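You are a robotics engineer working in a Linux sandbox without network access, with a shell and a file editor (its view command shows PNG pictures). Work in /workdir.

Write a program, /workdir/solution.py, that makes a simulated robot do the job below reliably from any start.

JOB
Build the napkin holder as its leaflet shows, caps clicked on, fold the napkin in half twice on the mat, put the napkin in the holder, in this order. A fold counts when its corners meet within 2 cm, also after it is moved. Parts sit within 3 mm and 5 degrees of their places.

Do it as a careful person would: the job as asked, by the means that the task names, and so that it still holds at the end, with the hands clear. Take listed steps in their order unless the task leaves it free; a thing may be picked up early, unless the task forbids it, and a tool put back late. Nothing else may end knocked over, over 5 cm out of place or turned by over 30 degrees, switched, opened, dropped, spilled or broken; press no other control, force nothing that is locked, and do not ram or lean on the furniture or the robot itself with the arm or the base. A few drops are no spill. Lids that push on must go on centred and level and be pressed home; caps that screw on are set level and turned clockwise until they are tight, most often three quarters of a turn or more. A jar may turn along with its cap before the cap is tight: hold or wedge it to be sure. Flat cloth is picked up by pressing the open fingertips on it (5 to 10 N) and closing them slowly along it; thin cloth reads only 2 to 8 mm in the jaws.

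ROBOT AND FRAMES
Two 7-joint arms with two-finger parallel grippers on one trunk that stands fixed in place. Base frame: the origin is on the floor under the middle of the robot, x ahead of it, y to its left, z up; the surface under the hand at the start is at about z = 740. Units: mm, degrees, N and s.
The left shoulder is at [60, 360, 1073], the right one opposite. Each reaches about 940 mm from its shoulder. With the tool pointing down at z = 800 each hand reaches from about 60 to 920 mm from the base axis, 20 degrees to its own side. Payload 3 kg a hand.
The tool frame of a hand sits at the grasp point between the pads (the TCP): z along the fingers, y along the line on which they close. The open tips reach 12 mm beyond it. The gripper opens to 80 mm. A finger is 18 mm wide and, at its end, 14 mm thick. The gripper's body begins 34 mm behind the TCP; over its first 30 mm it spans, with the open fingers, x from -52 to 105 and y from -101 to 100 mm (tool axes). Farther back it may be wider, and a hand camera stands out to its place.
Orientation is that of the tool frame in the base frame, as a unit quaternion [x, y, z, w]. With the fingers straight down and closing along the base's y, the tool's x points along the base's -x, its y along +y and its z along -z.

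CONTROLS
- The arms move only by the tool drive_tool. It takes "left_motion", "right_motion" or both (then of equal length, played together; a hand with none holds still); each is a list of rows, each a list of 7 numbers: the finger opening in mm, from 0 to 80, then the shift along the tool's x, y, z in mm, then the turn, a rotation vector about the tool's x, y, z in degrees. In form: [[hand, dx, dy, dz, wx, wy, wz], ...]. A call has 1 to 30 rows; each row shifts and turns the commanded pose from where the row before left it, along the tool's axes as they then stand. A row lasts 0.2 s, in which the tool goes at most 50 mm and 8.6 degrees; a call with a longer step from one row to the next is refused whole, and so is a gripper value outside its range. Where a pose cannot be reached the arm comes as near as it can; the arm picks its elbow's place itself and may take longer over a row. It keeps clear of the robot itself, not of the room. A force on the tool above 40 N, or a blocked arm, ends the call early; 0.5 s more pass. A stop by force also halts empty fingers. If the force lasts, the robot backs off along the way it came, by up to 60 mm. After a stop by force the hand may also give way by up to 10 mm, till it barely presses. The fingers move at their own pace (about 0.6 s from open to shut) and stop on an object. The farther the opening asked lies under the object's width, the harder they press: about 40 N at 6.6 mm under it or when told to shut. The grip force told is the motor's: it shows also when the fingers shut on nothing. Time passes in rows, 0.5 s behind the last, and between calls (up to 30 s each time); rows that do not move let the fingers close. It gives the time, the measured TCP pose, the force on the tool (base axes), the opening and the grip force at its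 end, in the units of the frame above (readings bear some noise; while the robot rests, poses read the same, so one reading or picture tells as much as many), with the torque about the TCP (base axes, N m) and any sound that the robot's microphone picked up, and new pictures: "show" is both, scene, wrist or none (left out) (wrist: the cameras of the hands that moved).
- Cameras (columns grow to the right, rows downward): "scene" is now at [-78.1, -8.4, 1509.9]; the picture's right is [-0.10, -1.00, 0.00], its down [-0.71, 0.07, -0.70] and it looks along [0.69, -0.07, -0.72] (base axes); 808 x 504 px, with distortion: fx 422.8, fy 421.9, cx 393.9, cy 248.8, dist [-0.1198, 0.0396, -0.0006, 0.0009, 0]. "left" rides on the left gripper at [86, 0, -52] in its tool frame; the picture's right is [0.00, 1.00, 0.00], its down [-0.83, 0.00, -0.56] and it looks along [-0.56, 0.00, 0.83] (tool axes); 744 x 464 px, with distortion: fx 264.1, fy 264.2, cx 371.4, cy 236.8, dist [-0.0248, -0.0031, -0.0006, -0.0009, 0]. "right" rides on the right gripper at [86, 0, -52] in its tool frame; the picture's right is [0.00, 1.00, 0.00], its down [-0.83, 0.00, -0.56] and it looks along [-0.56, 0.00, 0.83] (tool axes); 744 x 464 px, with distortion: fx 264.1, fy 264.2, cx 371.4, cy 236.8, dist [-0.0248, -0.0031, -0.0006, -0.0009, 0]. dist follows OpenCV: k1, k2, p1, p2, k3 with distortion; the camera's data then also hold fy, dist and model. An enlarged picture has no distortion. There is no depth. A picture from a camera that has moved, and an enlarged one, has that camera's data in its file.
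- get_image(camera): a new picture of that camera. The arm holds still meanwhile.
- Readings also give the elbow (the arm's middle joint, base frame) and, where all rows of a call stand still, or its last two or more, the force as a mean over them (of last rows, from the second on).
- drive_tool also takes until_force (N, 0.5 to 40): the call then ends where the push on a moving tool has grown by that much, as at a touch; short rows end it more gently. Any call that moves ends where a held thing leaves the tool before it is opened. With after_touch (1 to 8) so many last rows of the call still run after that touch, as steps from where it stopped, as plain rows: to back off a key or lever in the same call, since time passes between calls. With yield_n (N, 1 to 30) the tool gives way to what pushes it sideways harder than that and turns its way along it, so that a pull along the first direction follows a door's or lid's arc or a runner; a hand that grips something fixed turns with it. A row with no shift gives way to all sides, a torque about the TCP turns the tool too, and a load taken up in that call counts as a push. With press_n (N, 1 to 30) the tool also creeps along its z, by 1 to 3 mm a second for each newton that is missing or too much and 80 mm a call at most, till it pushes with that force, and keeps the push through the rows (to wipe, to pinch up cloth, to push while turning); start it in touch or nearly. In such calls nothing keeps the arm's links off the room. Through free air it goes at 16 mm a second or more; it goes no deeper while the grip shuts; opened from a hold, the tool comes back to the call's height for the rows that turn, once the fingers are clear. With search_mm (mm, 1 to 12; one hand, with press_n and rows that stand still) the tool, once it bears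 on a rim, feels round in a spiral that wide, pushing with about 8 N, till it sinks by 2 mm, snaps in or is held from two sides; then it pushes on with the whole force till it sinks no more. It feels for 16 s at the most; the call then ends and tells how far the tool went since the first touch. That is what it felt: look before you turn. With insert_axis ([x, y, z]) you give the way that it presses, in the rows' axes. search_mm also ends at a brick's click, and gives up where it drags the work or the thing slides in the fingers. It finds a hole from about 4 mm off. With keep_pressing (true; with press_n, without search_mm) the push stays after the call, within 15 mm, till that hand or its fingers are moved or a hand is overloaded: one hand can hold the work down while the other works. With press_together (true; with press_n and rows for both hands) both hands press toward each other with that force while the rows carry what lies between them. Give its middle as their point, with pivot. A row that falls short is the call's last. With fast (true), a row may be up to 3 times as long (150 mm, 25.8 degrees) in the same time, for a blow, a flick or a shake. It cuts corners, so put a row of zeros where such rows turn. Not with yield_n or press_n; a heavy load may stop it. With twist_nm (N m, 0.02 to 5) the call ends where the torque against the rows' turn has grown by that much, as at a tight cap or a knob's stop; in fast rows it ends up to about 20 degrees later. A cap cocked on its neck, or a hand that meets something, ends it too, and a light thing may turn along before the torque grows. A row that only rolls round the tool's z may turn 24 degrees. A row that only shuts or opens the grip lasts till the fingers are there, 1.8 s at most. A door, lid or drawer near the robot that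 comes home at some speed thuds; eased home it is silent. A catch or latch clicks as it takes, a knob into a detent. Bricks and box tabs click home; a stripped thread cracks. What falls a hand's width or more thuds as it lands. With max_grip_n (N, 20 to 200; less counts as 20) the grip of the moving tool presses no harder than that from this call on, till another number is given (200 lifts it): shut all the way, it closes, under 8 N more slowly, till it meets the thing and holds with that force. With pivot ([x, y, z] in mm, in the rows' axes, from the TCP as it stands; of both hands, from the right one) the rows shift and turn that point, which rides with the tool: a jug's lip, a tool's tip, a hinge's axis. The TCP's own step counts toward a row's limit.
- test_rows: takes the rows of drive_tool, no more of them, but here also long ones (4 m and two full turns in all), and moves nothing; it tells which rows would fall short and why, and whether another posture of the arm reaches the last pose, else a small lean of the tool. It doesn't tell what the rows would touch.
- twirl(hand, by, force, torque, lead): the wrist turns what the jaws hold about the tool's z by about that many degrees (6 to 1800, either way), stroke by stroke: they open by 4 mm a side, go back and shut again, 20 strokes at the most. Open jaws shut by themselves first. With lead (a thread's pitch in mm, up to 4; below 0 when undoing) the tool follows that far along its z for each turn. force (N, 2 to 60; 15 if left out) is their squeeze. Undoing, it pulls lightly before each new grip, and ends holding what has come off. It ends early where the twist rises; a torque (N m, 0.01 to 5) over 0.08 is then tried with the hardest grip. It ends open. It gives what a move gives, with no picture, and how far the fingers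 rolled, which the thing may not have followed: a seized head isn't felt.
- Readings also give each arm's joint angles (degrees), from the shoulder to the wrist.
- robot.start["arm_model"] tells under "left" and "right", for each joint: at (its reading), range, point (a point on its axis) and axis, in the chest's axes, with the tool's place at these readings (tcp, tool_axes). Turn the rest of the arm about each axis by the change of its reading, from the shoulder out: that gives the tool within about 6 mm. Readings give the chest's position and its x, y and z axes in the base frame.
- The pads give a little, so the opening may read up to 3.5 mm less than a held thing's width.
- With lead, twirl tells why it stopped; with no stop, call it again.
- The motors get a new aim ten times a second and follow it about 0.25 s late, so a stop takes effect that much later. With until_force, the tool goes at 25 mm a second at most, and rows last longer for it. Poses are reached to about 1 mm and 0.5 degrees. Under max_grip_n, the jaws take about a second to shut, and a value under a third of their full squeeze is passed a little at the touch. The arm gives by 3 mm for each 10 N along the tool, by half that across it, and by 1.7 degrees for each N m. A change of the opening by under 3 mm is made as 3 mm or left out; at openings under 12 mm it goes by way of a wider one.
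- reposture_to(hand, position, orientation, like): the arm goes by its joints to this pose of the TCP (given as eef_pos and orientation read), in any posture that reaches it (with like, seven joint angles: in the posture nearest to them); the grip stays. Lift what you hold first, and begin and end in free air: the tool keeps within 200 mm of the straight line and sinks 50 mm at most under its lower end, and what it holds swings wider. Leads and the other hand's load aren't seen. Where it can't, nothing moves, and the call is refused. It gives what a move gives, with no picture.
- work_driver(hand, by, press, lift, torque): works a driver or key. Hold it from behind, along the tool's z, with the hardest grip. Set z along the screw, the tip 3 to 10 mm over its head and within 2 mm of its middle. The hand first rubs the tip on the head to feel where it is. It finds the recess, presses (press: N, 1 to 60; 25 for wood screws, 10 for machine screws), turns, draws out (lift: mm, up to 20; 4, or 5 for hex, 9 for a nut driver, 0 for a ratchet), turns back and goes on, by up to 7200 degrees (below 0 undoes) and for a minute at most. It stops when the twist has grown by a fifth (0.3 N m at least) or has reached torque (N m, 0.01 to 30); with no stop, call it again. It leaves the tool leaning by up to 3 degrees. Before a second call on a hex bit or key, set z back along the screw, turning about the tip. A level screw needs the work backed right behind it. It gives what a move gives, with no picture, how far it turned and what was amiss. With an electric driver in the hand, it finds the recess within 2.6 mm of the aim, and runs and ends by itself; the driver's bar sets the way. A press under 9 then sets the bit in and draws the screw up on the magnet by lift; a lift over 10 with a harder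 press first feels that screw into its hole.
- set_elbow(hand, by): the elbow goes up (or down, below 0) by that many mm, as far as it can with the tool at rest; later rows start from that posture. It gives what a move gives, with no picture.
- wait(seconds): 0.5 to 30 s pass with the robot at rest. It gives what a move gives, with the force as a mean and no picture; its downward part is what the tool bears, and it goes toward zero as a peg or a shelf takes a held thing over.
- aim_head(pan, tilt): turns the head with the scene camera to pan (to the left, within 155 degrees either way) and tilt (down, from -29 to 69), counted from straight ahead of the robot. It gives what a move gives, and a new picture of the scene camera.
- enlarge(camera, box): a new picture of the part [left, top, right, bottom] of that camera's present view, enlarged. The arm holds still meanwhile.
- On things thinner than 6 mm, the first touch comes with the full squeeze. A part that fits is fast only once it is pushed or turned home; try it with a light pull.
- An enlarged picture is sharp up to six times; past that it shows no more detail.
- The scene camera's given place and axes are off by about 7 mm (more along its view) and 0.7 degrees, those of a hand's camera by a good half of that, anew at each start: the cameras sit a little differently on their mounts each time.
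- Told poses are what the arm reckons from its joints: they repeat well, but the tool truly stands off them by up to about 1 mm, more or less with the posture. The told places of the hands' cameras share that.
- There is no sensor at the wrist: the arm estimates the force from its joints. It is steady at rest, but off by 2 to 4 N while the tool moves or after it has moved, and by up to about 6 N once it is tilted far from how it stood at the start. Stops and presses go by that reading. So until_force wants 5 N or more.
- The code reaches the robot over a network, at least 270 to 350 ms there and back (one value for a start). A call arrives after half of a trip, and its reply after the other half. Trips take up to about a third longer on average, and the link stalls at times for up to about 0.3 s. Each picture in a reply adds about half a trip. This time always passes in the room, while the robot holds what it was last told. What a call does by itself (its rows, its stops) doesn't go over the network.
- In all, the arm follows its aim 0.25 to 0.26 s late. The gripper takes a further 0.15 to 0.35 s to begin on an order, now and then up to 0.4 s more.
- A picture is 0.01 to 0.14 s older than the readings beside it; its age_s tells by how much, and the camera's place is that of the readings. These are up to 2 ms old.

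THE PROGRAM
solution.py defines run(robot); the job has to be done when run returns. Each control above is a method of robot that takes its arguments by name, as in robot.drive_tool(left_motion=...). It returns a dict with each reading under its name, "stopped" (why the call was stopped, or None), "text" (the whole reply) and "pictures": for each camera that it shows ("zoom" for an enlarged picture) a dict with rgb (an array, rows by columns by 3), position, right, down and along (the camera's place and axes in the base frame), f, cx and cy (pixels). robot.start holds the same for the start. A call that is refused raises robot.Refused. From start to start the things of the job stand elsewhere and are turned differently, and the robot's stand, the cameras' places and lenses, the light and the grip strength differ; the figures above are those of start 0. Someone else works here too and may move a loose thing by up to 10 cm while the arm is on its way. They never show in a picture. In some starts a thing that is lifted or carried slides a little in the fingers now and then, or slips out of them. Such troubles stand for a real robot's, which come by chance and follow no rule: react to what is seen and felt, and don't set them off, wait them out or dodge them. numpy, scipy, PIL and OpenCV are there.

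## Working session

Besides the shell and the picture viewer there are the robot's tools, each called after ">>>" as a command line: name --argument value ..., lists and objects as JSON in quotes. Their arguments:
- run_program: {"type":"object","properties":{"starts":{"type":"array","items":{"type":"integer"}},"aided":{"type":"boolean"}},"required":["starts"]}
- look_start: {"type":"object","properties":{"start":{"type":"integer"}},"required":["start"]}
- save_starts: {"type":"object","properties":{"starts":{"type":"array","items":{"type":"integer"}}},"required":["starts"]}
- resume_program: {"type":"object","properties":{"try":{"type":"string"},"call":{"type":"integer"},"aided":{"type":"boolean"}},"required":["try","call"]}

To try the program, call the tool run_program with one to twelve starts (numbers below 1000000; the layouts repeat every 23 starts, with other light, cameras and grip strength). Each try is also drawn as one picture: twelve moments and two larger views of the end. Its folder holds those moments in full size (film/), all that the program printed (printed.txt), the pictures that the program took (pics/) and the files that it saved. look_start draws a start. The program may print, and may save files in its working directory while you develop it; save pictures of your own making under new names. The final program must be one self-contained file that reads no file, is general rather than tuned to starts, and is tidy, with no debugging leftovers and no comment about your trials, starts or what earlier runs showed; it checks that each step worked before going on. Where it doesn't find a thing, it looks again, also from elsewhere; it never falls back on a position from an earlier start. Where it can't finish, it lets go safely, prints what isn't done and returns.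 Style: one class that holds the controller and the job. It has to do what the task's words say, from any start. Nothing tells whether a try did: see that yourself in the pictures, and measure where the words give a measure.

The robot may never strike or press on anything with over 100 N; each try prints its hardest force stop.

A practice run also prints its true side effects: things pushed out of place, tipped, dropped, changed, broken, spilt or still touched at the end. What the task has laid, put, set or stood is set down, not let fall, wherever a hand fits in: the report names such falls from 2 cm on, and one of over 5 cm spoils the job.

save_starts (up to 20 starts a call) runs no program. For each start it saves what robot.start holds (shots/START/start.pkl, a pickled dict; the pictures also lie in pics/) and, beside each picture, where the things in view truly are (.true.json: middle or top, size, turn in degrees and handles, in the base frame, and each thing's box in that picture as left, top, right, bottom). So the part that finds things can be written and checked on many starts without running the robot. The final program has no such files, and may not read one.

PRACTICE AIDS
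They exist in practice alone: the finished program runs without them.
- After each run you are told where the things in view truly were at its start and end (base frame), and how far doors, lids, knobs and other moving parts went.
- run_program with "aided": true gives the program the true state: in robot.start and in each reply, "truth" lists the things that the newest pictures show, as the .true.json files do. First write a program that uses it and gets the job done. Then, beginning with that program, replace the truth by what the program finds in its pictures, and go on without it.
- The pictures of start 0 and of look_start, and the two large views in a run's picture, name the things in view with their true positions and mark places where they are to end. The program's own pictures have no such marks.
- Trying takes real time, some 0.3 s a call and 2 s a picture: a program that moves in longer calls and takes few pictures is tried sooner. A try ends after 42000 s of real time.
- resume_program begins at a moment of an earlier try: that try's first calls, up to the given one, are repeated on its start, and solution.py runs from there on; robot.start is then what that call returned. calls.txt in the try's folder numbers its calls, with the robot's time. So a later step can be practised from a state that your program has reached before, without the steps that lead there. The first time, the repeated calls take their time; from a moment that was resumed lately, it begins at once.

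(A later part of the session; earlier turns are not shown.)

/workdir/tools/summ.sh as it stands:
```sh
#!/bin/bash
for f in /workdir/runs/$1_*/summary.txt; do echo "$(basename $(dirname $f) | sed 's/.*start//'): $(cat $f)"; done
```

>>> run_program --starts '[356,357,358,359,360,361,362,363,364,365,366,367]' --aided true

```text
start 356: the program ran to its end; ended at 1344 s after 647 calls; force stops 0; side effects: none; picture: runs/240_start356/film.png
truly, at the start (base frame, mm): holder middle [589.0, -80.0, 768.0], turned -74.0 degrees; snowflake panel middle [560.0, -292.0, 764.0], turned 9.0 degrees; lettered panel middle [565.0, -327.0, 764.0], turned 9.0 degrees; snowflake panel middle [570.0, -363.0, 764.0], turned 9.0 degrees; lettered panel middle [576.0, -399.0, 764.0], turned 9.0 degrees; snow cap middle [816.0, -70.0, 750.0], turned -71.0 degrees; snow cap middle [781.0, -256.0, 750.0], turned 163.0 degrees; snow cap middle [786.0, -186.0, 750.0], turned 69.0 degrees; snow cap middle [726.0, -364.0, 750.0], turned 39.0 degrees; napkin middle [720.0, 311.0, 741.0], its own corners [[541.0, 466.0, 741.0], [563.0, 135.0, 741.0], [898.0, 163.0, 741.0], [877.0, 480.0, 741.0]], 98% lying open; mat top [710.0, 260.0, 740.0], turned 90.0 degrees; holder top [589.0, -80.0, 748.0], turned 106.0 degrees; panel rest middle [568.0, -345.0, 748.0], turned -81.0 degrees; long snowflake arm middle [585.0, -472.0, 746.0], turned -3.0 degrees; long snowflake arm middle [585.0, -538.0, 746.0], turned 1.0 degrees
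truly, at the end (base frame, mm): holder middle [584.0, -90.0, 768.0], turned -74.0 degrees; snowflake panel middle [614.0, -195.0, 768.0], turned 16.0 degrees; lettered panel middle [477.0, -119.0, 768.0], turned 106.0 degrees; snowflake panel middle [554.0, 17.0, 768.0], turned 16.0 degrees; lettered panel middle [690.0, -60.0, 768.0], turned 106.0 degrees; snow cap middle [719.0, -166.0, 798.0], turned 178.0 degrees; snow cap middle [507.0, -225.0, 798.0], turned -177.0 degrees; snow cap middle [448.0, -13.0, 799.0], turned 89.0 degrees; snow cap middle [660.0, 46.0, 798.0], turned 68.0 degrees; napkin middle [530.0, 196.0, 742.0], its own corners [[654.0, 343.0, 741.0], [342.0, 214.0, 741.0], [354.0, 176.0, 741.0], [617.0, 229.0, 741.0]], 54% lying open; mat top [710.0, 260.0, 740.0], turned 90.0 degrees; holder top [584.0, -90.0, 748.0], turned 106.0 degrees; star ornament pack middle [550.0, 760.0, 778.0], turned -90.0 degrees; snowflake ornament pack middle [650.0, 760.0, 778.0], turned -84.0 degrees; panel rest middle [568.0, -344.0, 748.0], turned -81.0 degrees; penguin ornament pack middle [750.0, 760.0, 778.0], turned -87.0 degrees
the ridge doesn't hold all the layers
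the ridge doesn't hold all the layers
the ridge doesn't hold all the layers
the ridge doesn't hold all the layers
the ridge doesn't hold all the layers
the ridge doesn't hold all the layers
the ridge doesn't hold all the layers
the ridge doesn't hold all the layers
the ridge doesn't hold all the layers
the ridge doesn't hold all the layers
a step failed again and again
Not done: 1 fold(s) to make, 1 napkin to lay in the holder.
calls 647 time 1344

start 357: the program ran to its end; ended at 1031 s after 516 calls; force stops 0; side effects: none; picture: runs/240_start357/film.png
truly, at the start (base frame, mm): holder middle [615.0, -285.0, 768.0], turned 86.0 degrees; snowflake panel middle [530.0, -481.0, 764.0], turned -18.0 degrees; lettered panel middle [519.0, -516.0, 764.0], turned -18.0 degrees; snowflake panel middle [509.0, -550.0, 764.0], turned -18.0 degrees; lettered panel middle [498.0, -584.0, 764.0], turned -18.0 degrees; snow cap middle [782.0, -181.0, 750.0], turned -86.0 degrees; snow cap middle [780.0, -228.0, 750.0], turned -61.0 degrees; snow cap middle [799.0, -310.0, 750.0], turned -96.0 degrees; snow cap middle [798.0, -431.0, 750.0], turned 54.0 degrees; napkin middle [750.0, 99.0, 741.0], its own corners [[564.0, 245.0, 741.0], [601.0, -86.0, 741.0], [935.0, -42.0, 741.0], [899.0, 275.0, 741.0]], 98% lying open; mat top [710.0, 60.0, 740.0], turned 90.0 degrees; holder top [615.0, -285.0, 748.0], turned -94.0 degrees; panel rest middle [514.0, -533.0, 748.0], turned -108.0 degrees; long snowflake arm middle [585.0, -672.0, 746.0], turned -3.0 degrees
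truly, at the end (base frame, mm): holder middle [627.0, -282.0, 768.0], turned 83.0 degrees; snowflake panel middle [613.0, -391.0, 768.0], turned -7.0 degrees; lettered panel middle [517.0, -268.0, 768.0], turned 83.0 degrees; snowflake panel middle [641.0, -172.0, 768.0], turned -7.0 degrees; lettered panel middle [736.0, -295.0, 768.0], turned 83.0 degrees; snow cap middle [458.0, -253.0, 750.0], turned 123.0 degrees; snow cap middle [504.0, -378.0, 798.0], turned -14.0 degrees; snow cap middle [799.0, -310.0, 750.0], turned -96.0 degrees; snow cap middle [798.0, -431.0, 750.0], turned 54.0 degrees; napkin middle [750.0, 99.0, 741.0], its own corners [[564.0, 245.0, 741.0], [601.0, -86.0, 741.0], [935.0, -42.0, 741.0], [899.0, 275.0, 741.0]], 98% lying open; mat top [710.0, 60.0, 740.0], turned 90.0 degrees; holder top [627.0, -282.0, 748.0], turned -97.0 degrees; star ornament pack middle [550.0, 560.0, 778.0], turned -90.0 degrees; snowflake ornament pack middle [650.0, 560.0, 778.0], turned -84.0 degrees; panel rest middle [515.0, -531.0, 748.0], turned -108.0 degrees; penguin ornament pack middle [750.0, 560.0, 778.0], turned -87.0 degrees
the cap isn't where it was
the cap doesn't click on
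the cap doesn't click on
the cap doesn't click on
the cap doesn't click on
the cap doesn't click on
the cap doesn't click on
the cap doesn't click on
the cap doesn't click on
the cap doesn't click on
the cap doesn't click on
the cap doesn't click on
the cap doesn't click on
the cap doesn't click on
the cap doesn't click on
the cap doesn't click on
the cap doesn't click on
the cap doesn't click on
the cap doesn't click on
the cap doesn't click on
the cap doesn't click on
a step failed again and again
Not done: 3 cap(s) to click on, 2 fold(s) to make, 1 napkin to lay in the holder.
calls 516 time 1030

start 358: the program ran to its end; ended at 1352 s after 635 calls; force stops 0; side effects: none; picture: runs/240_start358/film.png
truly, at the start (base frame, mm): holder middle [584.0, -102.0, 768.0], turned 94.0 degrees; snowflake panel middle [618.0, -285.0, 764.0], turned -1.0 degrees; lettered panel middle [617.0, -321.0, 764.0], turned -1.0 degrees; snowflake panel middle [617.0, -357.0, 764.0], turned -1.0 degrees; lettered panel middle [616.0, -393.0, 764.0], turned -1.0 degrees; snow cap middle [786.0, -245.0, 750.0], turned 57.0 degrees; snow cap middle [756.0, -46.0, 750.0], turned -103.0 degrees; snow cap middle [773.0, -317.0, 750.0], turned -164.0 degrees; snow cap middle [794.0, -91.0, 750.0], turned -114.0 degrees; napkin middle [742.0, 318.0, 741.0], its own corners [[548.0, 453.0, 741.0], [605.0, 124.0, 741.0], [935.0, 189.0, 741.0], [879.0, 503.0, 741.0]], 98% lying open; mat top [710.0, 260.0, 740.0], turned 90.0 degrees; holder top [584.0, -102.0, 748.0], turned -86.0 degrees; panel rest middle [617.0, -339.0, 748.0], turned -91.0 degrees; long snowflake arm middle [585.0, -472.0, 746.0], turned -3.0 degrees
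truly, at the end (base frame, mm): holder middle [581.0, -107.0, 768.0], turned 96.0 degrees; snowflake panel middle [571.0, 3.0, 768.0], turned 6.0 degrees; lettered panel middle [691.0, -96.0, 768.0], turned 96.0 degrees; snowflake panel middle [593.0, -216.0, 768.0], turned 6.0 degrees; lettered panel middle [472.0, -118.0, 768.0], turned 96.0 degrees; snow cap middle [461.0, -8.0, 799.0], turned 87.0 degrees; snow cap middle [680.0, 14.0, 798.0], turned -83.0 degrees; snow cap middle [483.0, -227.0, 798.0], turned -144.0 degrees; snow cap middle [702.0, -205.0, 798.0], turned 95.0 degrees; napkin middle [528.0, 210.0, 741.0], its own corners [[644.0, 355.0, 742.0], [345.0, 211.0, 741.0], [342.0, 203.0, 741.0], [640.0, 352.0, 741.0]], 52% lying open; mat top [710.0, 260.0, 740.0], turned 90.0 degrees; holder top [581.0, -107.0, 748.0], turned -84.0 degrees; star ornament pack middle [550.0, 760.0, 778.0], turned -90.0 degrees; snowflake ornament pack middle [650.0, 760.0, 778.0], turned -84.0 degrees; panel rest middle [617.0, -335.0, 748.0], turned -92.0 degrees; penguin ornament pack middle [750.0, 760.0, 778.0], turned -87.0 degrees
the ridge doesn't hold all the layers
the ridge doesn't hold all the layers
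the ridge doesn't hold all the layers
the ridge doesn't hold all the layers
the ridge doesn't hold all the layers
the ridge doesn't hold all the layers
the ridge doesn't hold all the layers
the ridge doesn't hold all the layers
the ridge doesn't hold all the layers
the ridge doesn't hold all the layers
a step failed again and again
Not done: 1 fold(s) to make, 1 napkin to lay in the holder.
calls 635 time 1352

start 359: the program ran to its end; ended at 742 s after 336 calls; force stops 0; side effects: none; picture: runs/240_start359/film.png
truly, at the start (base frame, mm): holder middle [559.0, -82.0, 768.0], turned -89.0 degrees; snowflake panel middle [642.0, -272.0, 764.0], turned -12.0 degrees; lettered panel middle [635.0, -307.0, 764.0], turned -12.0 degrees; snowflake panel middle [627.0, -343.0, 764.0], turned -12.0 degrees; lettered panel middle [620.0, -378.0, 764.0], turned -12.0 degrees; snow cap middle [728.0, -23.0, 750.0], turned -96.0 degrees; snow cap middle [792.0, -44.0, 750.0], turned 73.0 degrees; snow cap middle [817.0, -157.0, 750.0], turned -86.0 degrees; snow cap middle [785.0, -285.0, 750.0], turned -114.0 degrees; napkin middle [763.0, 321.0, 741.0], its own corners [[564.0, 449.0, 741.0], [633.0, 123.0, 741.0], [961.0, 199.0, 741.0], [894.0, 511.0, 741.0]], 98% lying open; mat top [710.0, 260.0, 740.0], turned 90.0 degrees; holder top [559.0, -82.0, 748.0], turned 91.0 degrees; panel rest middle [631.0, -325.0, 748.0], turned -102.0 degrees; long snowflake arm middle [585.0, -472.0, 746.0], turned -3.0 degrees; long snowflake arm middle [585.0, -538.0, 746.0], turned 1.0 degrees; long snowflake arm middle [735.0, -472.0, 746.0], turned 3.0 degrees
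truly, at the end (base frame, mm): holder middle [557.0, -87.0, 768.0], turned -90.0 degrees; snowflake panel middle [558.0, 22.0, 768.0], turned 0.0 degrees; lettered panel middle [667.0, -88.0, 768.0], turned 90.0 degrees; snowflake panel middle [557.0, -198.0, 768.0], turned 0.0 degrees; lettered panel middle [447.0, -87.0, 768.0], turned 90.0 degrees; snow cap middle [447.0, -197.0, 798.0], turned -87.0 degrees; snow cap middle [668.0, 22.0, 798.0], turned 58.0 degrees; snow cap middle [667.0, -198.0, 799.0], turned -86.0 degrees; snow cap middle [448.0, 23.0, 798.0], turned -84.0 degrees; napkin middle [559.0, -85.0, 750.0], its own corners [[641.0, -5.0, 752.0], [636.0, -6.0, 749.0], [639.0, -6.0, 750.0], [638.0, -7.0, 751.0]], 27% lying open; mat top [710.0, 260.0, 740.0], turned 90.0 degrees; holder top [557.0, -87.0, 748.0], turned 90.0 degrees; star ornament pack middle [550.0, 760.0, 778.0], turned -90.0 degrees; snowflake ornament pack middle [650.0, 760.0, 778.0], turned -84.0 degrees; panel rest middle [631.0, -325.0, 748.0], turned -102.0 degrees; penguin ornament pack middle [750.0, 760.0, 778.0], turned -87.0 degrees
the jaws missed the part
Done.
calls 336 time 741

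start 360: the program ran to its end; ended at 815 s after 345 calls; force stops 0; side effects: none; picture: runs/240_start360/film.png
truly, at the start (base frame, mm): holder middle [563.0, 23.0, 768.0], turned -88.0 degrees; snowflake panel middle [621.0, -145.0, 764.0], turned 1.0 degrees; lettered panel middle [622.0, -181.0, 764.0], turned 1.0 degrees; snowflake panel middle [622.0, -217.0, 764.0], turned 1.0 degrees; lettered panel middle [623.0, -253.0, 764.0], turned 1.0 degrees; snow cap middle [749.0, 15.0, 750.0], turned -96.0 degrees; snow cap middle [811.0, 28.0, 750.0], turned -123.0 degrees; snow cap middle [764.0, -142.0, 750.0], turned -39.0 degrees; snow cap middle [761.0, -87.0, 750.0], turned -137.0 degrees; napkin middle [671.0, 389.0, 741.0], its own corners [[451.0, 476.0, 741.0], [582.0, 170.0, 741.0], [889.0, 308.0, 741.0], [762.0, 601.0, 741.0]], 98% lying open; mat top [710.0, 360.0, 740.0], turned 90.0 degrees; holder top [563.0, 23.0, 748.0], turned 92.0 degrees; panel rest middle [622.0, -199.0, 748.0], turned -89.0 degrees; napkin holder leaflet middle [945.0, -57.0, 873.0], turned -89.0 degrees; long snowflake arm middle [585.0, -372.0, 746.0], turned -3.0 degrees; long snowflake arm middle [735.0, -372.0, 746.0], turned 3.0 degrees
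truly, at the end (base frame, mm): holder middle [561.0, 14.0, 768.0], turned -88.0 degrees; snowflake panel middle [557.0, 124.0, 768.0], turned 2.0 degrees; lettered panel middle [671.0, 17.0, 768.0], turned 92.0 degrees; snowflake panel middle [565.0, -96.0, 768.0], turned 2.0 degrees; lettered panel middle [451.0, 9.0, 768.0], turned 92.0 degrees; snow cap middle [675.0, -92.0, 799.0], turned -70.0 degrees; snow cap middle [667.0, 127.0, 798.0], turned -124.0 degrees; snow cap middle [447.0, 120.0, 798.0], turned -10.0 degrees; snow cap middle [455.0, -100.0, 798.0], turned 123.0 degrees; napkin middle [558.0, 14.0, 750.0], its own corners [[636.0, 99.0, 751.0], [631.0, 97.0, 749.0], [634.0, 97.0, 749.0], [634.0, 95.0, 750.0]], 26% lying open; mat top [710.0, 360.0, 740.0], turned 90.0 degrees; holder top [561.0, 14.0, 748.0], turned 92.0 degrees; star ornament pack middle [550.0, 860.0, 778.0], turned -90.0 degrees; snowflake ornament pack middle [650.0, 860.0, 778.0], turned -84.0 degrees; panel rest middle [622.0, -200.0, 748.0], turned -89.0 degrees; penguin ornament pack middle [750.0, 860.0, 778.0], turned -87.0 degrees
Done.
calls 345 time 815

start 361: the program ran to its end; ended at 868 s after 392 calls; force stops 0; side effects: none; picture: runs/240_start361/film.png
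truly, at the start (base frame, mm): holder middle [540.0, -82.0, 768.0], turned 171.0 degrees; snowflake panel middle [627.0, -296.0, 764.0], turned 10.0 degrees; lettered panel middle [633.0, -332.0, 764.0], turned 10.0 degrees; snowflake panel middle [639.0, -367.0, 764.0], turned 10.0 degrees; lettered panel middle [646.0, -403.0, 764.0], turned 10.0 degrees; snow cap middle [714.0, -80.0, 750.0], turned -77.0 degrees; snow cap middle [758.0, -163.0, 750.0], turned 77.0 degrees; snow cap middle [793.0, -223.0, 750.0], turned 113.0 degrees; snow cap middle [794.0, -320.0, 750.0], turned -55.0 degrees; napkin middle [746.0, 308.0, 741.0], its own corners [[571.0, 468.0, 741.0], [585.0, 135.0, 741.0], [921.0, 155.0, 741.0], [907.0, 473.0, 741.0]], 97% lying open; mat top [710.0, 260.0, 740.0], turned 90.0 degrees; holder top [540.0, -82.0, 748.0], turned -9.0 degrees; long snowflake arm middle [585.0, -670.0, 746.0], turned 3.0 degrees; long snowflake arm middle [585.0, -604.0, 746.0], turned -2.0 degrees; long snowflake arm middle [585.0, -538.0, 746.0], turned 1.0 degrees; long snowflake arm middle [585.0, -472.0, 746.0], turned -3.0 degrees
truly, at the end (base frame, mm): holder middle [533.0, -88.0, 768.0], turned 172.0 degrees; snowflake panel middle [424.0, -73.0, 768.0], turned 82.0 degrees; lettered panel middle [547.0, 21.0, 768.0], turned -8.0 degrees; snowflake panel middle [642.0, -103.0, 768.0], turned 82.0 degrees; lettered panel middle [518.0, -198.0, 768.0], turned -8.0 degrees; snow cap middle [438.0, 35.0, 798.0], turned -27.0 degrees; snow cap middle [656.0, 6.0, 799.0], turned 92.0 degrees; snow cap middle [409.0, -183.0, 799.0], turned 123.0 degrees; snow cap middle [627.0, -212.0, 799.0], turned -45.0 degrees; napkin middle [535.0, -87.0, 750.0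], its own corners [[626.0, -17.0, 752.0], [622.0, -18.0, 749.0], [623.0, -17.0, 750.0], [622.0, -21.0, 751.0]], 26% lying open; mat top [710.0, 260.0, 740.0], turned 90.0 degrees; holder top [533.0, -88.0, 748.0], turned -8.0 degrees; star ornament pack middle [550.0, 760.0, 778.0], turned -90.0 degrees; snowflake ornament pack middle [650.0, 760.0, 778.0], turned -84.0 degrees; penguin ornament pack middle [750.0, 760.0, 778.0], turned -87.0 degrees; panel rest middle [636.0, -347.0, 748.0], turned -80.0 degrees
a move was stopped: stopped in row 4 (right hand): the held thing left the tool; the commanded pose is now the measured one
a move was stopped: stopped in row 30 (right hand): the held thing left the tool; the commanded pose is now the measured one
Done.
calls 392 time 868

start 362: the program ran to its end; ended at 741 s after 345 calls; force stops 0; side effects: none; picture: runs/240_start362/film.png
truly, at the start (base frame, mm): holder middle [563.0, -137.0, 768.0], turned -103.0 degrees; snowflake panel middle [566.0, -339.0, 764.0], turned 1.0 degrees; lettered panel middle [566.0, -375.0, 764.0], turned 1.0 degrees; snowflake panel middle [567.0, -411.0, 764.0], turned 1.0 degrees; lettered panel middle [568.0, -447.0, 764.0], turned 1.0 degrees; snow cap middle [796.0, -26.0, 750.0], turned -103.0 degrees; snow cap middle [748.0, -106.0, 750.0], turned 128.0 degrees; snow cap middle [752.0, -238.0, 750.0], turned -106.0 degrees; snow cap middle [717.0, -315.0, 750.0], turned -76.0 degrees; napkin middle [715.0, 263.0, 741.0], its own corners [[525.0, 403.0, 741.0], [572.0, 73.0, 741.0], [905.0, 128.0, 741.0], [858.0, 444.0, 741.0]], 98% lying open; mat top [710.0, 210.0, 740.0], turned 90.0 degrees; holder top [563.0, -137.0, 748.0], turned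 77.0 degrees; panel rest middle [567.0, -393.0, 748.0], turned -89.0 degrees; long snowflake arm middle [585.0, -522.0, 746.0], turned -3.0 degrees
truly, at the end (base frame, mm): holder middle [557.0, -147.0, 768.0], turned -103.0 degrees; snowflake panel middle [532.0, -254.0, 768.0], turned -13.0 degrees; lettered panel middle [449.0, -122.0, 768.0], turned 77.0 degrees; snowflake panel middle [582.0, -40.0, 768.0], turned -13.0 degrees; lettered panel middle [664.0, -172.0, 768.0], turned 77.0 degrees; snow cap middle [424.0, -229.0, 798.0], turned -156.0 degrees; snow cap middle [475.0, -15.0, 798.0], turned 167.0 degrees; snow cap middle [638.0, -280.0, 798.0], turned -117.0 degrees; snow cap middle [689.0, -66.0, 798.0], turned -56.0 degrees; napkin middle [558.0, -144.0, 750.0], its own corners [[656.0, -82.0, 751.0], [651.0, -85.0, 749.0], [654.0, -86.0, 749.0], [652.0, -85.0, 750.0]], 26% lying open; mat top [710.0, 210.0, 740.0], turned 90.0 degrees; holder top [557.0, -147.0, 748.0], turned 77.0 degrees; star ornament pack middle [550.0, 710.0, 778.0], turned -90.0 degrees; snowflake ornament pack middle [650.0, 710.0, 778.0], turned -84.0 degrees; panel rest middle [566.0, -393.0, 748.0], turned -89.0 degrees; penguin ornament pack middle [750.0, 710.0, 778.0], turned -87.0 degrees
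the jaws missed the part
Done.
calls 345 time 740

start 363: the program ran to its end; ended at 1348 s after 649 calls; force stops 0; side effects: none; picture: runs/240_start363/film.png
truly, at the start (base frame, mm): holder middle [610.0, -100.0, 768.0], turned -88.0 degrees; snowflake panel middle [564.0, -292.0, 764.0], turned 3.0 degrees; lettered panel middle [566.0, -328.0, 764.0], turned 3.0 degrees; snowflake panel middle [568.0, -364.0, 764.0], turned 3.0 degrees; lettered panel middle [569.0, -400.0, 764.0], turned 3.0 degrees; snow cap middle [768.0, -100.0, 750.0], turned -75.0 degrees; snow cap middle [806.0, -149.0, 750.0], turned -164.0 degrees; snow cap middle [722.0, -350.0, 750.0], turned -90.0 degrees; snow cap middle [786.0, -252.0, 750.0], turned -52.0 degrees; napkin middle [680.0, 280.0, 741.0], its own corners [[533.0, 466.0, 741.0], [493.0, 135.0, 741.0], [828.0, 101.0, 741.0], [865.0, 418.0, 741.0]], 98% lying open; mat top [710.0, 260.0, 740.0], turned 90.0 degrees; holder top [610.0, -100.0, 748.0], turned 92.0 degrees; panel rest middle [567.0, -346.0, 748.0], turned -87.0 degrees; long snowflake arm middle [585.0, -472.0, 746.0], turned -3.0 degrees; long snowflake arm middle [585.0, -538.0, 746.0], turned 1.0 degrees; long snowflake arm middle [735.0, -472.0, 746.0], turned 3.0 degrees
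truly, at the end (base frame, mm): holder middle [604.0, -109.0, 768.0], turned -86.0 degrees; snowflake panel middle [597.0, 1.0, 768.0], turned 4.0 degrees; lettered panel middle [495.0, -116.0, 768.0], turned 94.0 degrees; snowflake panel middle [612.0, -219.0, 768.0], turned 4.0 degrees; lettered panel middle [714.0, -102.0, 768.0], turned 94.0 degrees; snow cap middle [487.0, -7.0, 798.0], turned -35.0 degrees; snow cap middle [722.0, -211.0, 799.0], turned -4.0 degrees; snow cap middle [707.0, 9.0, 799.0], turned -60.0 degrees; snow cap middle [502.0, -226.0, 798.0], turned -41.0 degrees; napkin middle [550.0, 182.0, 742.0], its own corners [[676.0, 313.0, 741.0], [370.0, 191.0, 742.0], [367.0, 187.0, 741.0], [679.0, 306.0, 741.0]], 49% lying open; mat top [710.0, 260.0, 740.0], turned 90.0 degrees; holder top [604.0, -109.0, 748.0], turned 94.0 degrees; star ornament pack middle [550.0, 760.0, 778.0], turned -90.0 degrees; snowflake ornament pack middle [650.0, 760.0, 778.0], turned -84.0 degrees; panel rest middle [565.0, -341.0, 748.0], turned -86.0 degrees; penguin ornament pack middle [750.0, 760.0, 778.0], turned -87.0 degrees
the jaws don't hold the napkin
the ridge doesn't hold all the layers
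the ridge doesn't hold all the layers
the ridge doesn't hold all the layers
the ridge doesn't hold all the layers
the ridge doesn't hold all the layers
the ridge doesn't hold all the layers
the ridge doesn't hold all the layers
the ridge doesn't hold all the layers
the ridge doesn't hold all the layers
the ridge doesn't hold all the layers
a step failed again and again
Not done: 1 fold(s) to make, 1 napkin to lay in the holder.
calls 649 time 1348

start 364: the program ran to its end; ended at 752 s after 338 calls; force stops 0; side effects: none; picture: runs/240_start364/film.png
truly, at the start (base frame, mm): holder middle [596.0, -92.0, 768.0], turned -87.0 degrees; snowflake panel middle [583.0, -257.0, 764.0], turned 0.0 degrees; lettered panel middle [583.0, -293.0, 764.0], turned 0.0 degrees; snowflake panel middle [583.0, -329.0, 764.0], turned 0.0 degrees; lettered panel middle [583.0, -365.0, 764.0], turned 0.0 degrees; snow cap middle [809.0, 44.0, 750.0], turned -147.0 degrees; snow cap middle [781.0, -103.0, 750.0], turned -62.0 degrees; snow cap middle [737.0, -302.0, 750.0], turned 151.0 degrees; snow cap middle [791.0, -217.0, 750.0], turned 111.0 degrees; napkin middle [683.0, 304.0, 741.0], its own corners [[492.0, 444.0, 741.0], [542.0, 114.0, 741.0], [873.0, 171.0, 741.0], [825.0, 486.0, 741.0]], 98% lying open; mat top [710.0, 260.0, 740.0], turned 90.0 degrees; holder top [596.0, -92.0, 748.0], turned 93.0 degrees; panel rest middle [583.0, -311.0, 748.0], turned -90.0 degrees; long snowflake arm middle [585.0, -472.0, 746.0], turned -3.0 degrees; long snowflake arm middle [735.0, -472.0, 746.0], turned 3.0 degrees; long snowflake arm middle [585.0, -538.0, 746.0], turned 1.0 degrees
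truly, at the end (base frame, mm): holder middle [592.0, -99.0, 768.0], turned -88.0 degrees; snowflake panel middle [589.0, 11.0, 768.0], turned 2.0 degrees; lettered panel middle [703.0, -95.0, 768.0], turned 92.0 degrees; snowflake panel middle [596.0, -209.0, 768.0], turned 2.0 degrees; lettered panel middle [482.0, -103.0, 768.0], turned 92.0 degrees; snow cap middle [706.0, -206.0, 799.0], turned -166.0 degrees; snow cap middle [699.0, 15.0, 798.0], turned -43.0 degrees; snow cap middle [486.0, -213.0, 798.0], turned -170.0 degrees; snow cap middle [479.0, 7.0, 798.0], turned 142.0 degrees; napkin middle [594.0, -97.0, 750.0], its own corners [[672.0, -13.0, 752.0], [669.0, -15.0, 749.0], [670.0, -15.0, 750.0], [669.0, -18.0, 751.0]], 26% lying open; mat top [710.0, 260.0, 740.0], turned 90.0 degrees; holder top [592.0, -99.0, 748.0], turned 92.0 degrees; star ornament pack middle [550.0, 760.0, 778.0], turned -90.0 degrees; snowflake ornament pack middle [650.0, 760.0, 778.0], turned -84.0 degrees; panel rest middle [583.0, -308.0, 748.0], turned -90.0 degrees; penguin ornament pack middle [750.0, 760.0, 778.0], turned -87.0 degrees
Done.
calls 338 time 751

start 365: the program ran to its end; ended at 1442 s after 664 calls; force stops 0; side effects: none; picture: runs/240_start365/film.png
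truly, at the start (base frame, mm): holder middle [583.0, -13.0, 768.0], turned -89.0 degrees; snowflake panel middle [632.0, -189.0, 764.0], turned -1.0 degrees; lettered panel middle [632.0, -225.0, 764.0], turned -1.0 degrees; snowflake panel middle [631.0, -261.0, 764.0], turned -1.0 degrees; lettered panel middle [631.0, -297.0, 764.0], turned -1.0 degrees; snow cap middle [798.0, -160.0, 750.0], turned -34.0 degrees; snow cap middle [748.0, 88.0, 750.0], turned -34.0 degrees; snow cap middle [804.0, -2.0, 750.0], turned -66.0 degrees; snow cap middle [756.0, -130.0, 750.0], turned -89.0 degrees; napkin middle [740.0, 377.0, 741.0], its own corners [[532.0, 490.0, 741.0], [624.0, 170.0, 741.0], [946.0, 269.0, 741.0], [857.0, 575.0, 741.0]], 98% lying open; mat top [710.0, 360.0, 740.0], turned 90.0 degrees; holder top [583.0, -13.0, 748.0], turned 91.0 degrees; panel rest middle [632.0, -243.0, 748.0], turned -91.0 degrees; long snowflake arm middle [585.0, -372.0, 746.0], turned -3.0 degrees; long snowflake arm middle [735.0, -372.0, 746.0], turned 3.0 degrees; long snowflake arm middle [585.0, -438.0, 746.0], turned 1.0 degrees
truly, at the end (base frame, mm): holder middle [581.0, -21.0, 768.0], turned -89.0 degrees; snowflake panel middle [580.0, 89.0, 768.0], turned 1.0 degrees; lettered panel middle [692.0, -19.0, 768.0], turned 91.0 degrees; snowflake panel middle [583.0, -131.0, 768.0], turned 1.0 degrees; lettered panel middle [471.0, -22.0, 768.0], turned 91.0 degrees; snow cap middle [690.0, 90.0, 798.0], turned -15.0 degrees; snow cap middle [470.0, 87.0, 798.0], turned -87.0 degrees; snow cap middle [473.0, -133.0, 799.0], turned 134.0 degrees; snow cap middle [693.0, -129.0, 799.0], turned -50.0 degrees; napkin middle [504.0, 263.0, 742.0], its own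 corners [[620.0, 405.0, 742.0], [321.0, 252.0, 741.0], [322.0, 250.0, 741.0], [621.0, 399.0, 741.0]], 49% lying open; mat top [710.0, 360.0, 740.0], turned 90.0 degrees; holder top [581.0, -21.0, 748.0], turned 91.0 degrees; star ornament pack middle [550.0, 860.0, 778.0], turned -90.0 degrees; snowflake ornament pack middle [650.0, 860.0, 778.0], turned -84.0 degrees; panel rest middle [632.0, -244.0, 748.0], turned -91.0 degrees; penguin ornament pack middle [750.0, 860.0, 778.0], turned -87.0 degrees
the ridge doesn't hold all the layers
the ridge doesn't hold all the layers
the ridge doesn't hold all the layers
the ridge doesn't hold all the layers
the ridge doesn't hold all the layers
the ridge doesn't hold all the layers
the ridge doesn't hold all the layers
the ridge doesn't hold all the layers
the ridge doesn't hold all the layers
the ridge doesn't hold all the layers
a step failed again and again
Not done: 1 fold(s) to make, 1 napkin to lay in the holder.
calls 664 time 1441

start 366: the program ran to its end; ended at 773 s after 347 calls; force stops 0; side effects: none; picture: runs/240_start366/film.png
truly, at the start (base frame, mm): holder middle [543.0, -66.0, 768.0], turned 1.0 degrees; snowflake panel middle [558.0, -260.0, 764.0], turned 3.0 degrees; lettered panel middle [559.0, -296.0, 764.0], turned 3.0 degrees; snowflake panel middle [561.0, -332.0, 764.0], turned 3.0 degrees; lettered panel middle [563.0, -368.0, 764.0], turned 3.0 degrees; snow cap middle [708.0, -292.0, 750.0], turned -33.0 degrees; snow cap middle [763.0, -139.0, 750.0], turned 83.0 degrees; snow cap middle [693.0, -234.0, 750.0], turned -83.0 degrees; snow cap middle [739.0, -215.0, 750.0], turned 70.0 degrees; napkin middle [691.0, 333.0, 741.0], its own corners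 [[564.0, 533.0, 741.0], [490.0, 208.0, 741.0], [820.0, 140.0, 741.0], [890.0, 451.0, 741.0]], 98% lying open; mat top [710.0, 260.0, 740.0], turned 90.0 degrees; holder top [543.0, -66.0, 748.0], turned -179.0 degrees; panel rest middle [560.0, -314.0, 748.0], turned -87.0 degrees; long snowflake arm middle [585.0, -472.0, 746.0], turned -3.0 degrees; long snowflake arm middle [585.0, -538.0, 746.0], turned 1.0 degrees; long snowflake arm middle [735.0, -472.0, 746.0], turned 3.0 degrees
truly, at the end (base frame, mm): holder middle [541.0, -69.0, 768.0], turned 1.0 degrees; snowflake panel middle [651.0, -68.0, 768.0], turned 91.0 degrees; lettered panel middle [542.0, -179.0, 768.0], turned 1.0 degrees; snowflake panel middle [430.0, -70.0, 768.0], turned 91.0 degrees; lettered panel middle [539.0, 42.0, 768.0], turned 1.0 degrees; snow cap middle [652.0, -177.0, 798.0], turned -12.0 degrees; snow cap middle [429.0, 40.0, 798.0], turned 113.0 degrees; snow cap middle [432.0, -180.0, 798.0], turned -34.0 degrees; snow cap middle [649.0, 43.0, 798.0], turned 94.0 degrees; napkin middle [542.0, -66.0, 750.0], its own corners [[623.0, 16.0, 750.0], [619.0, 16.0, 749.0], [621.0, 14.0, 749.0], [622.0, 11.0, 750.0]], 27% lying open; mat top [710.0, 260.0, 740.0], turned 90.0 degrees; holder top [541.0, -69.0, 748.0], turned -179.0 degrees; star ornament pack middle [550.0, 760.0, 778.0], turned -90.0 degrees; snowflake ornament pack middle [650.0, 760.0, 778.0], turned -84.0 degrees; panel rest middle [560.0, -312.0, 748.0], turned -88.0 degrees; penguin ornament pack middle [750.0, 760.0, 778.0], turned -87.0 degrees
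the jaws missed the part
Done.
calls 347 time 772

start 367: the program ran to its end; ended at 786 s after 351 calls; force stops 0; side effects: none; picture: runs/240_start367/film.png
truly, at the start (base frame, mm): holder middle [552.0, 14.0, 768.0], turned -90.0 degrees; snowflake panel middle [624.0, -185.0, 764.0], turned 7.0 degrees; lettered panel middle [628.0, -221.0, 764.0], turned 7.0 degrees; snowflake panel middle [632.0, -257.0, 764.0], turned 7.0 degrees; lettered panel middle [637.0, -292.0, 764.0], turned 7.0 degrees; snow cap middle [754.0, 8.0, 750.0], turned -136.0 degrees; snow cap middle [736.0, -58.0, 750.0], turned 61.0 degrees; snow cap middle [788.0, -141.0, 750.0], turned -112.0 degrees; snow cap middle [807.0, -232.0, 750.0], turned 27.0 degrees; napkin middle [719.0, 405.0, 741.0], its own corners [[491.0, 471.0, 741.0], [652.0, 180.0, 741.0], [943.0, 346.0, 741.0], [791.0, 623.0, 741.0]], 98% lying open; mat top [710.0, 360.0, 740.0], turned 90.0 degrees; holder top [552.0, 14.0, 748.0], turned 90.0 degrees; panel rest middle [630.0, -239.0, 748.0], turned -83.0 degrees; long snowflake arm middle [585.0, -372.0, 746.0], turned -3.0 degrees; long snowflake arm middle [585.0, -438.0, 746.0], turned 1.0 degrees; long snowflake arm middle [735.0, -372.0, 746.0], turned 3.0 degrees
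truly, at the end (base frame, mm): holder middle [550.0, 4.0, 768.0], turned -91.0 degrees; snowflake panel middle [551.0, 115.0, 768.0], turned -1.0 degrees; lettered panel middle [660.0, 2.0, 768.0], turned 89.0 degrees; snowflake panel middle [549.0, -106.0, 768.0], turned -1.0 degrees; lettered panel middle [439.0, 5.0, 768.0], turned 89.0 degrees; snow cap middle [441.0, 116.0, 798.0], turned 13.0 degrees; snow cap middle [438.0, -104.0, 798.0], turned 104.0 degrees; snow cap middle [661.0, 112.0, 798.0], turned -92.0 degrees; snow cap middle [658.0, -107.0, 798.0], turned 47.0 degrees; napkin middle [552.0, 6.0, 750.0], its own corners [[635.0, 85.0, 751.0], [628.0, 85.0, 749.0], [634.0, 84.0, 749.0], [633.0, 80.0, 750.0]], 27% lying open; mat top [710.0, 360.0, 740.0], turned 90.0 degrees; holder top [550.0, 4.0, 748.0], turned 89.0 degrees; star ornament pack middle [550.0, 860.0, 778.0], turned -90.0 degrees; snowflake ornament pack middle [650.0, 860.0, 778.0], turned -84.0 degrees; panel rest middle [630.0, -237.0, 748.0], turned -83.0 degrees; penguin ornament pack middle [750.0, 860.0, 778.0], turned -87.0 degrees
Done.
calls 351 time 785
```

```bash
cd /workdir && tools/summ.sh 240
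```

```text
356: !panel has shifted in fingers#30 peg7 peg8 clk5 peg9 clk6 peg7 clk5 BUILT@205 drag LAID[-1,y-29] z19 e104 top28 x[147,154,150,66] | drag -11 None !ridge doesn't hold all layers#291 !ridge doesn't hold all layers#331 None !ridge doesn't hold all layers#369 None !ridge doesn't hold all layers#407 None !ridge doesn't hold all layers#447 None None !ridge doesn't hold all layers#486 9 -7 -8 !ridge doesn't hold all layers#525 8 -10 !ridge doesn't hold all layers#563 11 -8 !ridge doesn't hold all layers#601 11 -7 !ridge doesn't hold all layers#641 !a step failed again and again#643 caps[798,798,799,798] panels[]
357: peg5 clk5 !cap isn't where it was#128 peg10 !cap doesn't click on#169 !cap doesn't click on#187 !cap doesn't click on#205 !cap doesn't click on#223 !cap doesn't click on#241 !cap doesn't click on#259 !cap doesn't click on#277 !cap doesn't click on#295 !cap doesn't click on#313 !cap doesn't click on#331 !cap doesn't click on#349 !cap doesn't click on#367 !cap doesn't click on#385 !cap doesn't click on#403 !cap doesn't click on#421 !cap doesn't click on#439 !cap doesn't click on#457 !cap doesn't click on#475 !cap doesn't click on#493 !cap doesn't click on#511 !a step failed again and again#512 caps[750,798,750,750] panels[]
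358: peg7 peg8 clk5 peg10 clk6 peg7 clk5 BUILT@193 drag LAID[-1,y-20] z19 e8 top14 x[152,152,146,147] | drag !ridge doesn't hold all layers#283 !ridge doesn't hold all layers#321 !ridge doesn't hold all layers#358 !ridge doesn't hold all layers#398 !ridge doesn't hold all layers#435 !ridge doesn't hold all layers#473 !ridge doesn't hold all layers#511 !ridge doesn't hold all layers#551 !ridge doesn't hold all layers#590 !ridge doesn't hold all layers#629 !a step failed again and again#631 caps[799,798,798,798] panels[]
359: peg6 peg7 clk5 peg5 !jaws missed part#167 peg9 clk7 BUILT@196 drag LAID[-1,y-20] z19 e6 top4 x[151,153,147,147] | drag pinch@266 4.2,6/3.5,12 LAID[1,y-20] z19 e11 top18 x[153,142,149,147] | take@303 4.1,13/4.2,7 LAID[1,y0] z19 e5 top22 x[153,148,151,150] | caps[798,798,799,798] panels[]
360: peg6 clk5 peg7 clk7 peg8 clk5 peg6 clk6 BUILT@199 drag LAID[-1,y-10] z19 e6 top6 x[151,150,147,147] | drag pinch@271 4.8,9/4.2,7 LAID[1,y-10] z19 e8 top17 x[153,145,149,149] | take@309 4.8,10/3.8,10 LAID[1,y2] z36 e5 top22 x[148,143,146,146] | caps[799,798,798,798] panels[]
361: !row 4 (right hand): held thing lef#26 !row 30 (right hand): held thing le#44 stray@67([13,-2,0] tilt0/0) STOOD@86 peg5 clk5 peg7 clk5 peg6 peg7 clk5 BUILT@251 drag None LAID[-1,y-20] z19 e7 top7 x[149,152,147,146] | drag pinch@323 4.0,11/3.8,9 LAID[1,y-20] z19 e15 top18 x[153,138,146,148] | take@359 4.3,14/2.4,36 LAID[1,y-7] z19 e5 top22 x[153,149,150,149] | caps[798,799,799,799] panels[]
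362: !jaws missed part#105 peg7 clk5 peg7 clk6 peg7 clk5 peg7 clk6 BUILT@208 drag LAID[-1,y-20] z19 e7 top12 x[152,152,148,147] | drag pinch@275 4.7,9/3.7,10 LAID[1,y-10] z19 e8 top16 x[152,145,149,148] | 7 take@312 4.3,10/4.3,6 LAID[1,y-13] z19 e6 top22 x[151,147,150,148] | caps[798,798,798,798] panels[]
363: !panel doesn't go into its slots#34 peg8 clk5 peg8 clk5 peg6 clk5 peg6 BUILT@209 !jaws don't hold napkin#229 LAID[-1,y-20] z19 e9 top16 x[152,152,146,148] | drag -11 -14 !ridge doesn't hold all layers#306 !ridge doesn't hold all layers#343 !ridge doesn't hold all layers#380 !ridge doesn't hold all layers#418 7 7 !ridge doesn't hold all layers#458 !ridge doesn't hold all layers#494 7 -8 !ridge doesn't hold all layers#532 -8 !ridge doesn't hold all layers#567 -7 !ridge doesn't hold all layers#604 -7 !ridge doesn't hold all layers#644 !a step failed again and again#646 caps[798,799,799,798] panels[]
364: peg5 clk5 peg5 clk5 peg7 clk6 peg8 clk7 BUILT@201 drag LAID[-1,y-20] z19 e6 top7 x[152,151,148,147] | drag pinch@269 4.5,16/3.4,12 LAID[1,y-20] z19 e9 top16 x[154,144,149,148] | take@305 4.6,17/2.3,40 LAID[1,y1] z19 e5 top21 x[152,149,150,149] | caps[799,798,798,798] panels[]
365: peg28 peg5 clk7 peg8 clk5 peg8 clk6 BUILT@219 drag LAID[-1,y-20] z19 e7 top8 x[150,150,146,147] | drag !ridge doesn't hold all layers#315 !ridge doesn't hold all layers#353 !ridge doesn't hold all layers#392 !ridge doesn't hold all layers#430 !ridge doesn't hold all layers#469 !ridge doesn't hold all layers#506 -9 -7 !ridge doesn't hold all layers#544 8 -10 !ridge doesn't hold all layers#582 -9 !ridge doesn't hold all layers#621 -8 !ridge doesn't hold all layers#658 !a step failed again and again#660 caps[798,798,799,799] panels[]
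366: peg5 clk5 peg7 clk5 !jaws missed part#152 peg7 clk5 peg10 clk6 BUILT@205 drag LAID[-1,y-29] z19 e7 top11 x[153,152,149,148] | drag pinch@270 5.4,10/4.6,8 LAID[1,y-20] z19 e8 top17 x[152,144,149,149] | take@310 5.1,9/4.3,8 LAID[1,y0] z19 e5 top22 x[153,149,151,152] | caps[798,798,798,798] panels[]
367: peg9 clk5 peg8 clk9 peg8 clk5 peg8 clk5 BUILT@207 drag LAID[-1,y-29] z19 e8 top12 x[151,151,147,147] | drag pinch@277 4.3,7/3.8,9 LAID[1,y-20] z19 e9 top15 x[154,145,150,150] | take@316 4.4,8/4.3,6 LAID[1,y0] z19 e7 top21 x[154,147,153,152] | caps[798,798,798,798] panels[]
```

```bash
cd /workdir; ls; ls src dev tools; wc -c src/*
```

```text
__pycache__
dev
dev.sh
fallback1.py
mk.sh
pics
runs
shots
solution.py
src
src_bak_ctx_a
src_old1
src_old2
start0
tools
v
dev:
c1.py
cloth.py
e1.py
e10.py
e11.py
e12.py
e13.py
e2.py
e3.py
e4.py
e5.py
e6.py
e7.py
e8.py
e9.py
h1.py
lay.py
lib.py
m1.py
m2.py
m3.py
m4.py
m5.py
m6.py
nap.py
q.py
queue.txt
r1.py
r2.py
r3.py
r4.py
r5.py
r6.py
r7.py
r7_keep.py
r8.py
r9.py
results.txt
s1.py
s2.py
s3.py
s4.py
s5.py
spy.py
x1.py
x10.py
x11.py
x12.py
x13.py
x14.py
x15.py
x16.py
x17.py
x18.py
x19.py
x2.py
x20.py
x21.py
x22.py
x23.py
x24.py
x25.py
x26.py
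x27.py
x28.py
x29.py
x3.py
x30.py
x4.py
x5.py
x6.py
x7.py
x8.py
x9.py
xl.py
xm.py
y1.py
y2.py
y3.py
z1.py
z2.py
z3.py
z4.py

src:
00_head.py
10_geo.py
20_cam.py
25_models.py
27_find.py
28_arm.py
30_job.py
32_build.py
34_napkin.py
39_run.py

tools:
allv.py
cam.py
caps.py
colors.py
cp2.py
data.py
e.py
e1.py
e2.py
ed.py
en.py
eo.py
events.py
ex.py
ex2.py
f2.py
fc.py
fz.py
grid.py
gw.py
hist.py
hv.py
hv2.py
lay.py
lc.py
lt.py
mounts.pkl
naps.py
napv.py
np.py
pl.py
plan.py
pp.py
rd.py
replay.py
ro.py
ro2.py
ro3.py
sc.py
sheet.py
shots.py
st.py
st1.py
st2.py
sum.py
summ.sh
t1.py
t10.py
t11.py
t12.py
t13.py
t14.py
t15.py
t16.py
t2.py
t20.py
t21.py
t3.py
t304.py
t4.py
t5.py
t6.py
t7.py
t8.py
t9.py
th.py
tilt.py
touch.py
ts.py
ts2.py
ts3.py
ts4.py
ts5.py
undef.py
vis.py
ww.py
zm.py
zs.py
zz.py
  1877 src/00_head.py
  3718 src/10_geo.py
  3977 src/20_cam.py
 12377 src/25_models.py
 12807 src/27_find.py
  6035 src/28_arm.py
 21314 src/30_job.py
 15872 src/32_build.py
 22433 src/34_napkin.py
   941 src/39_run.py
101351 total
```

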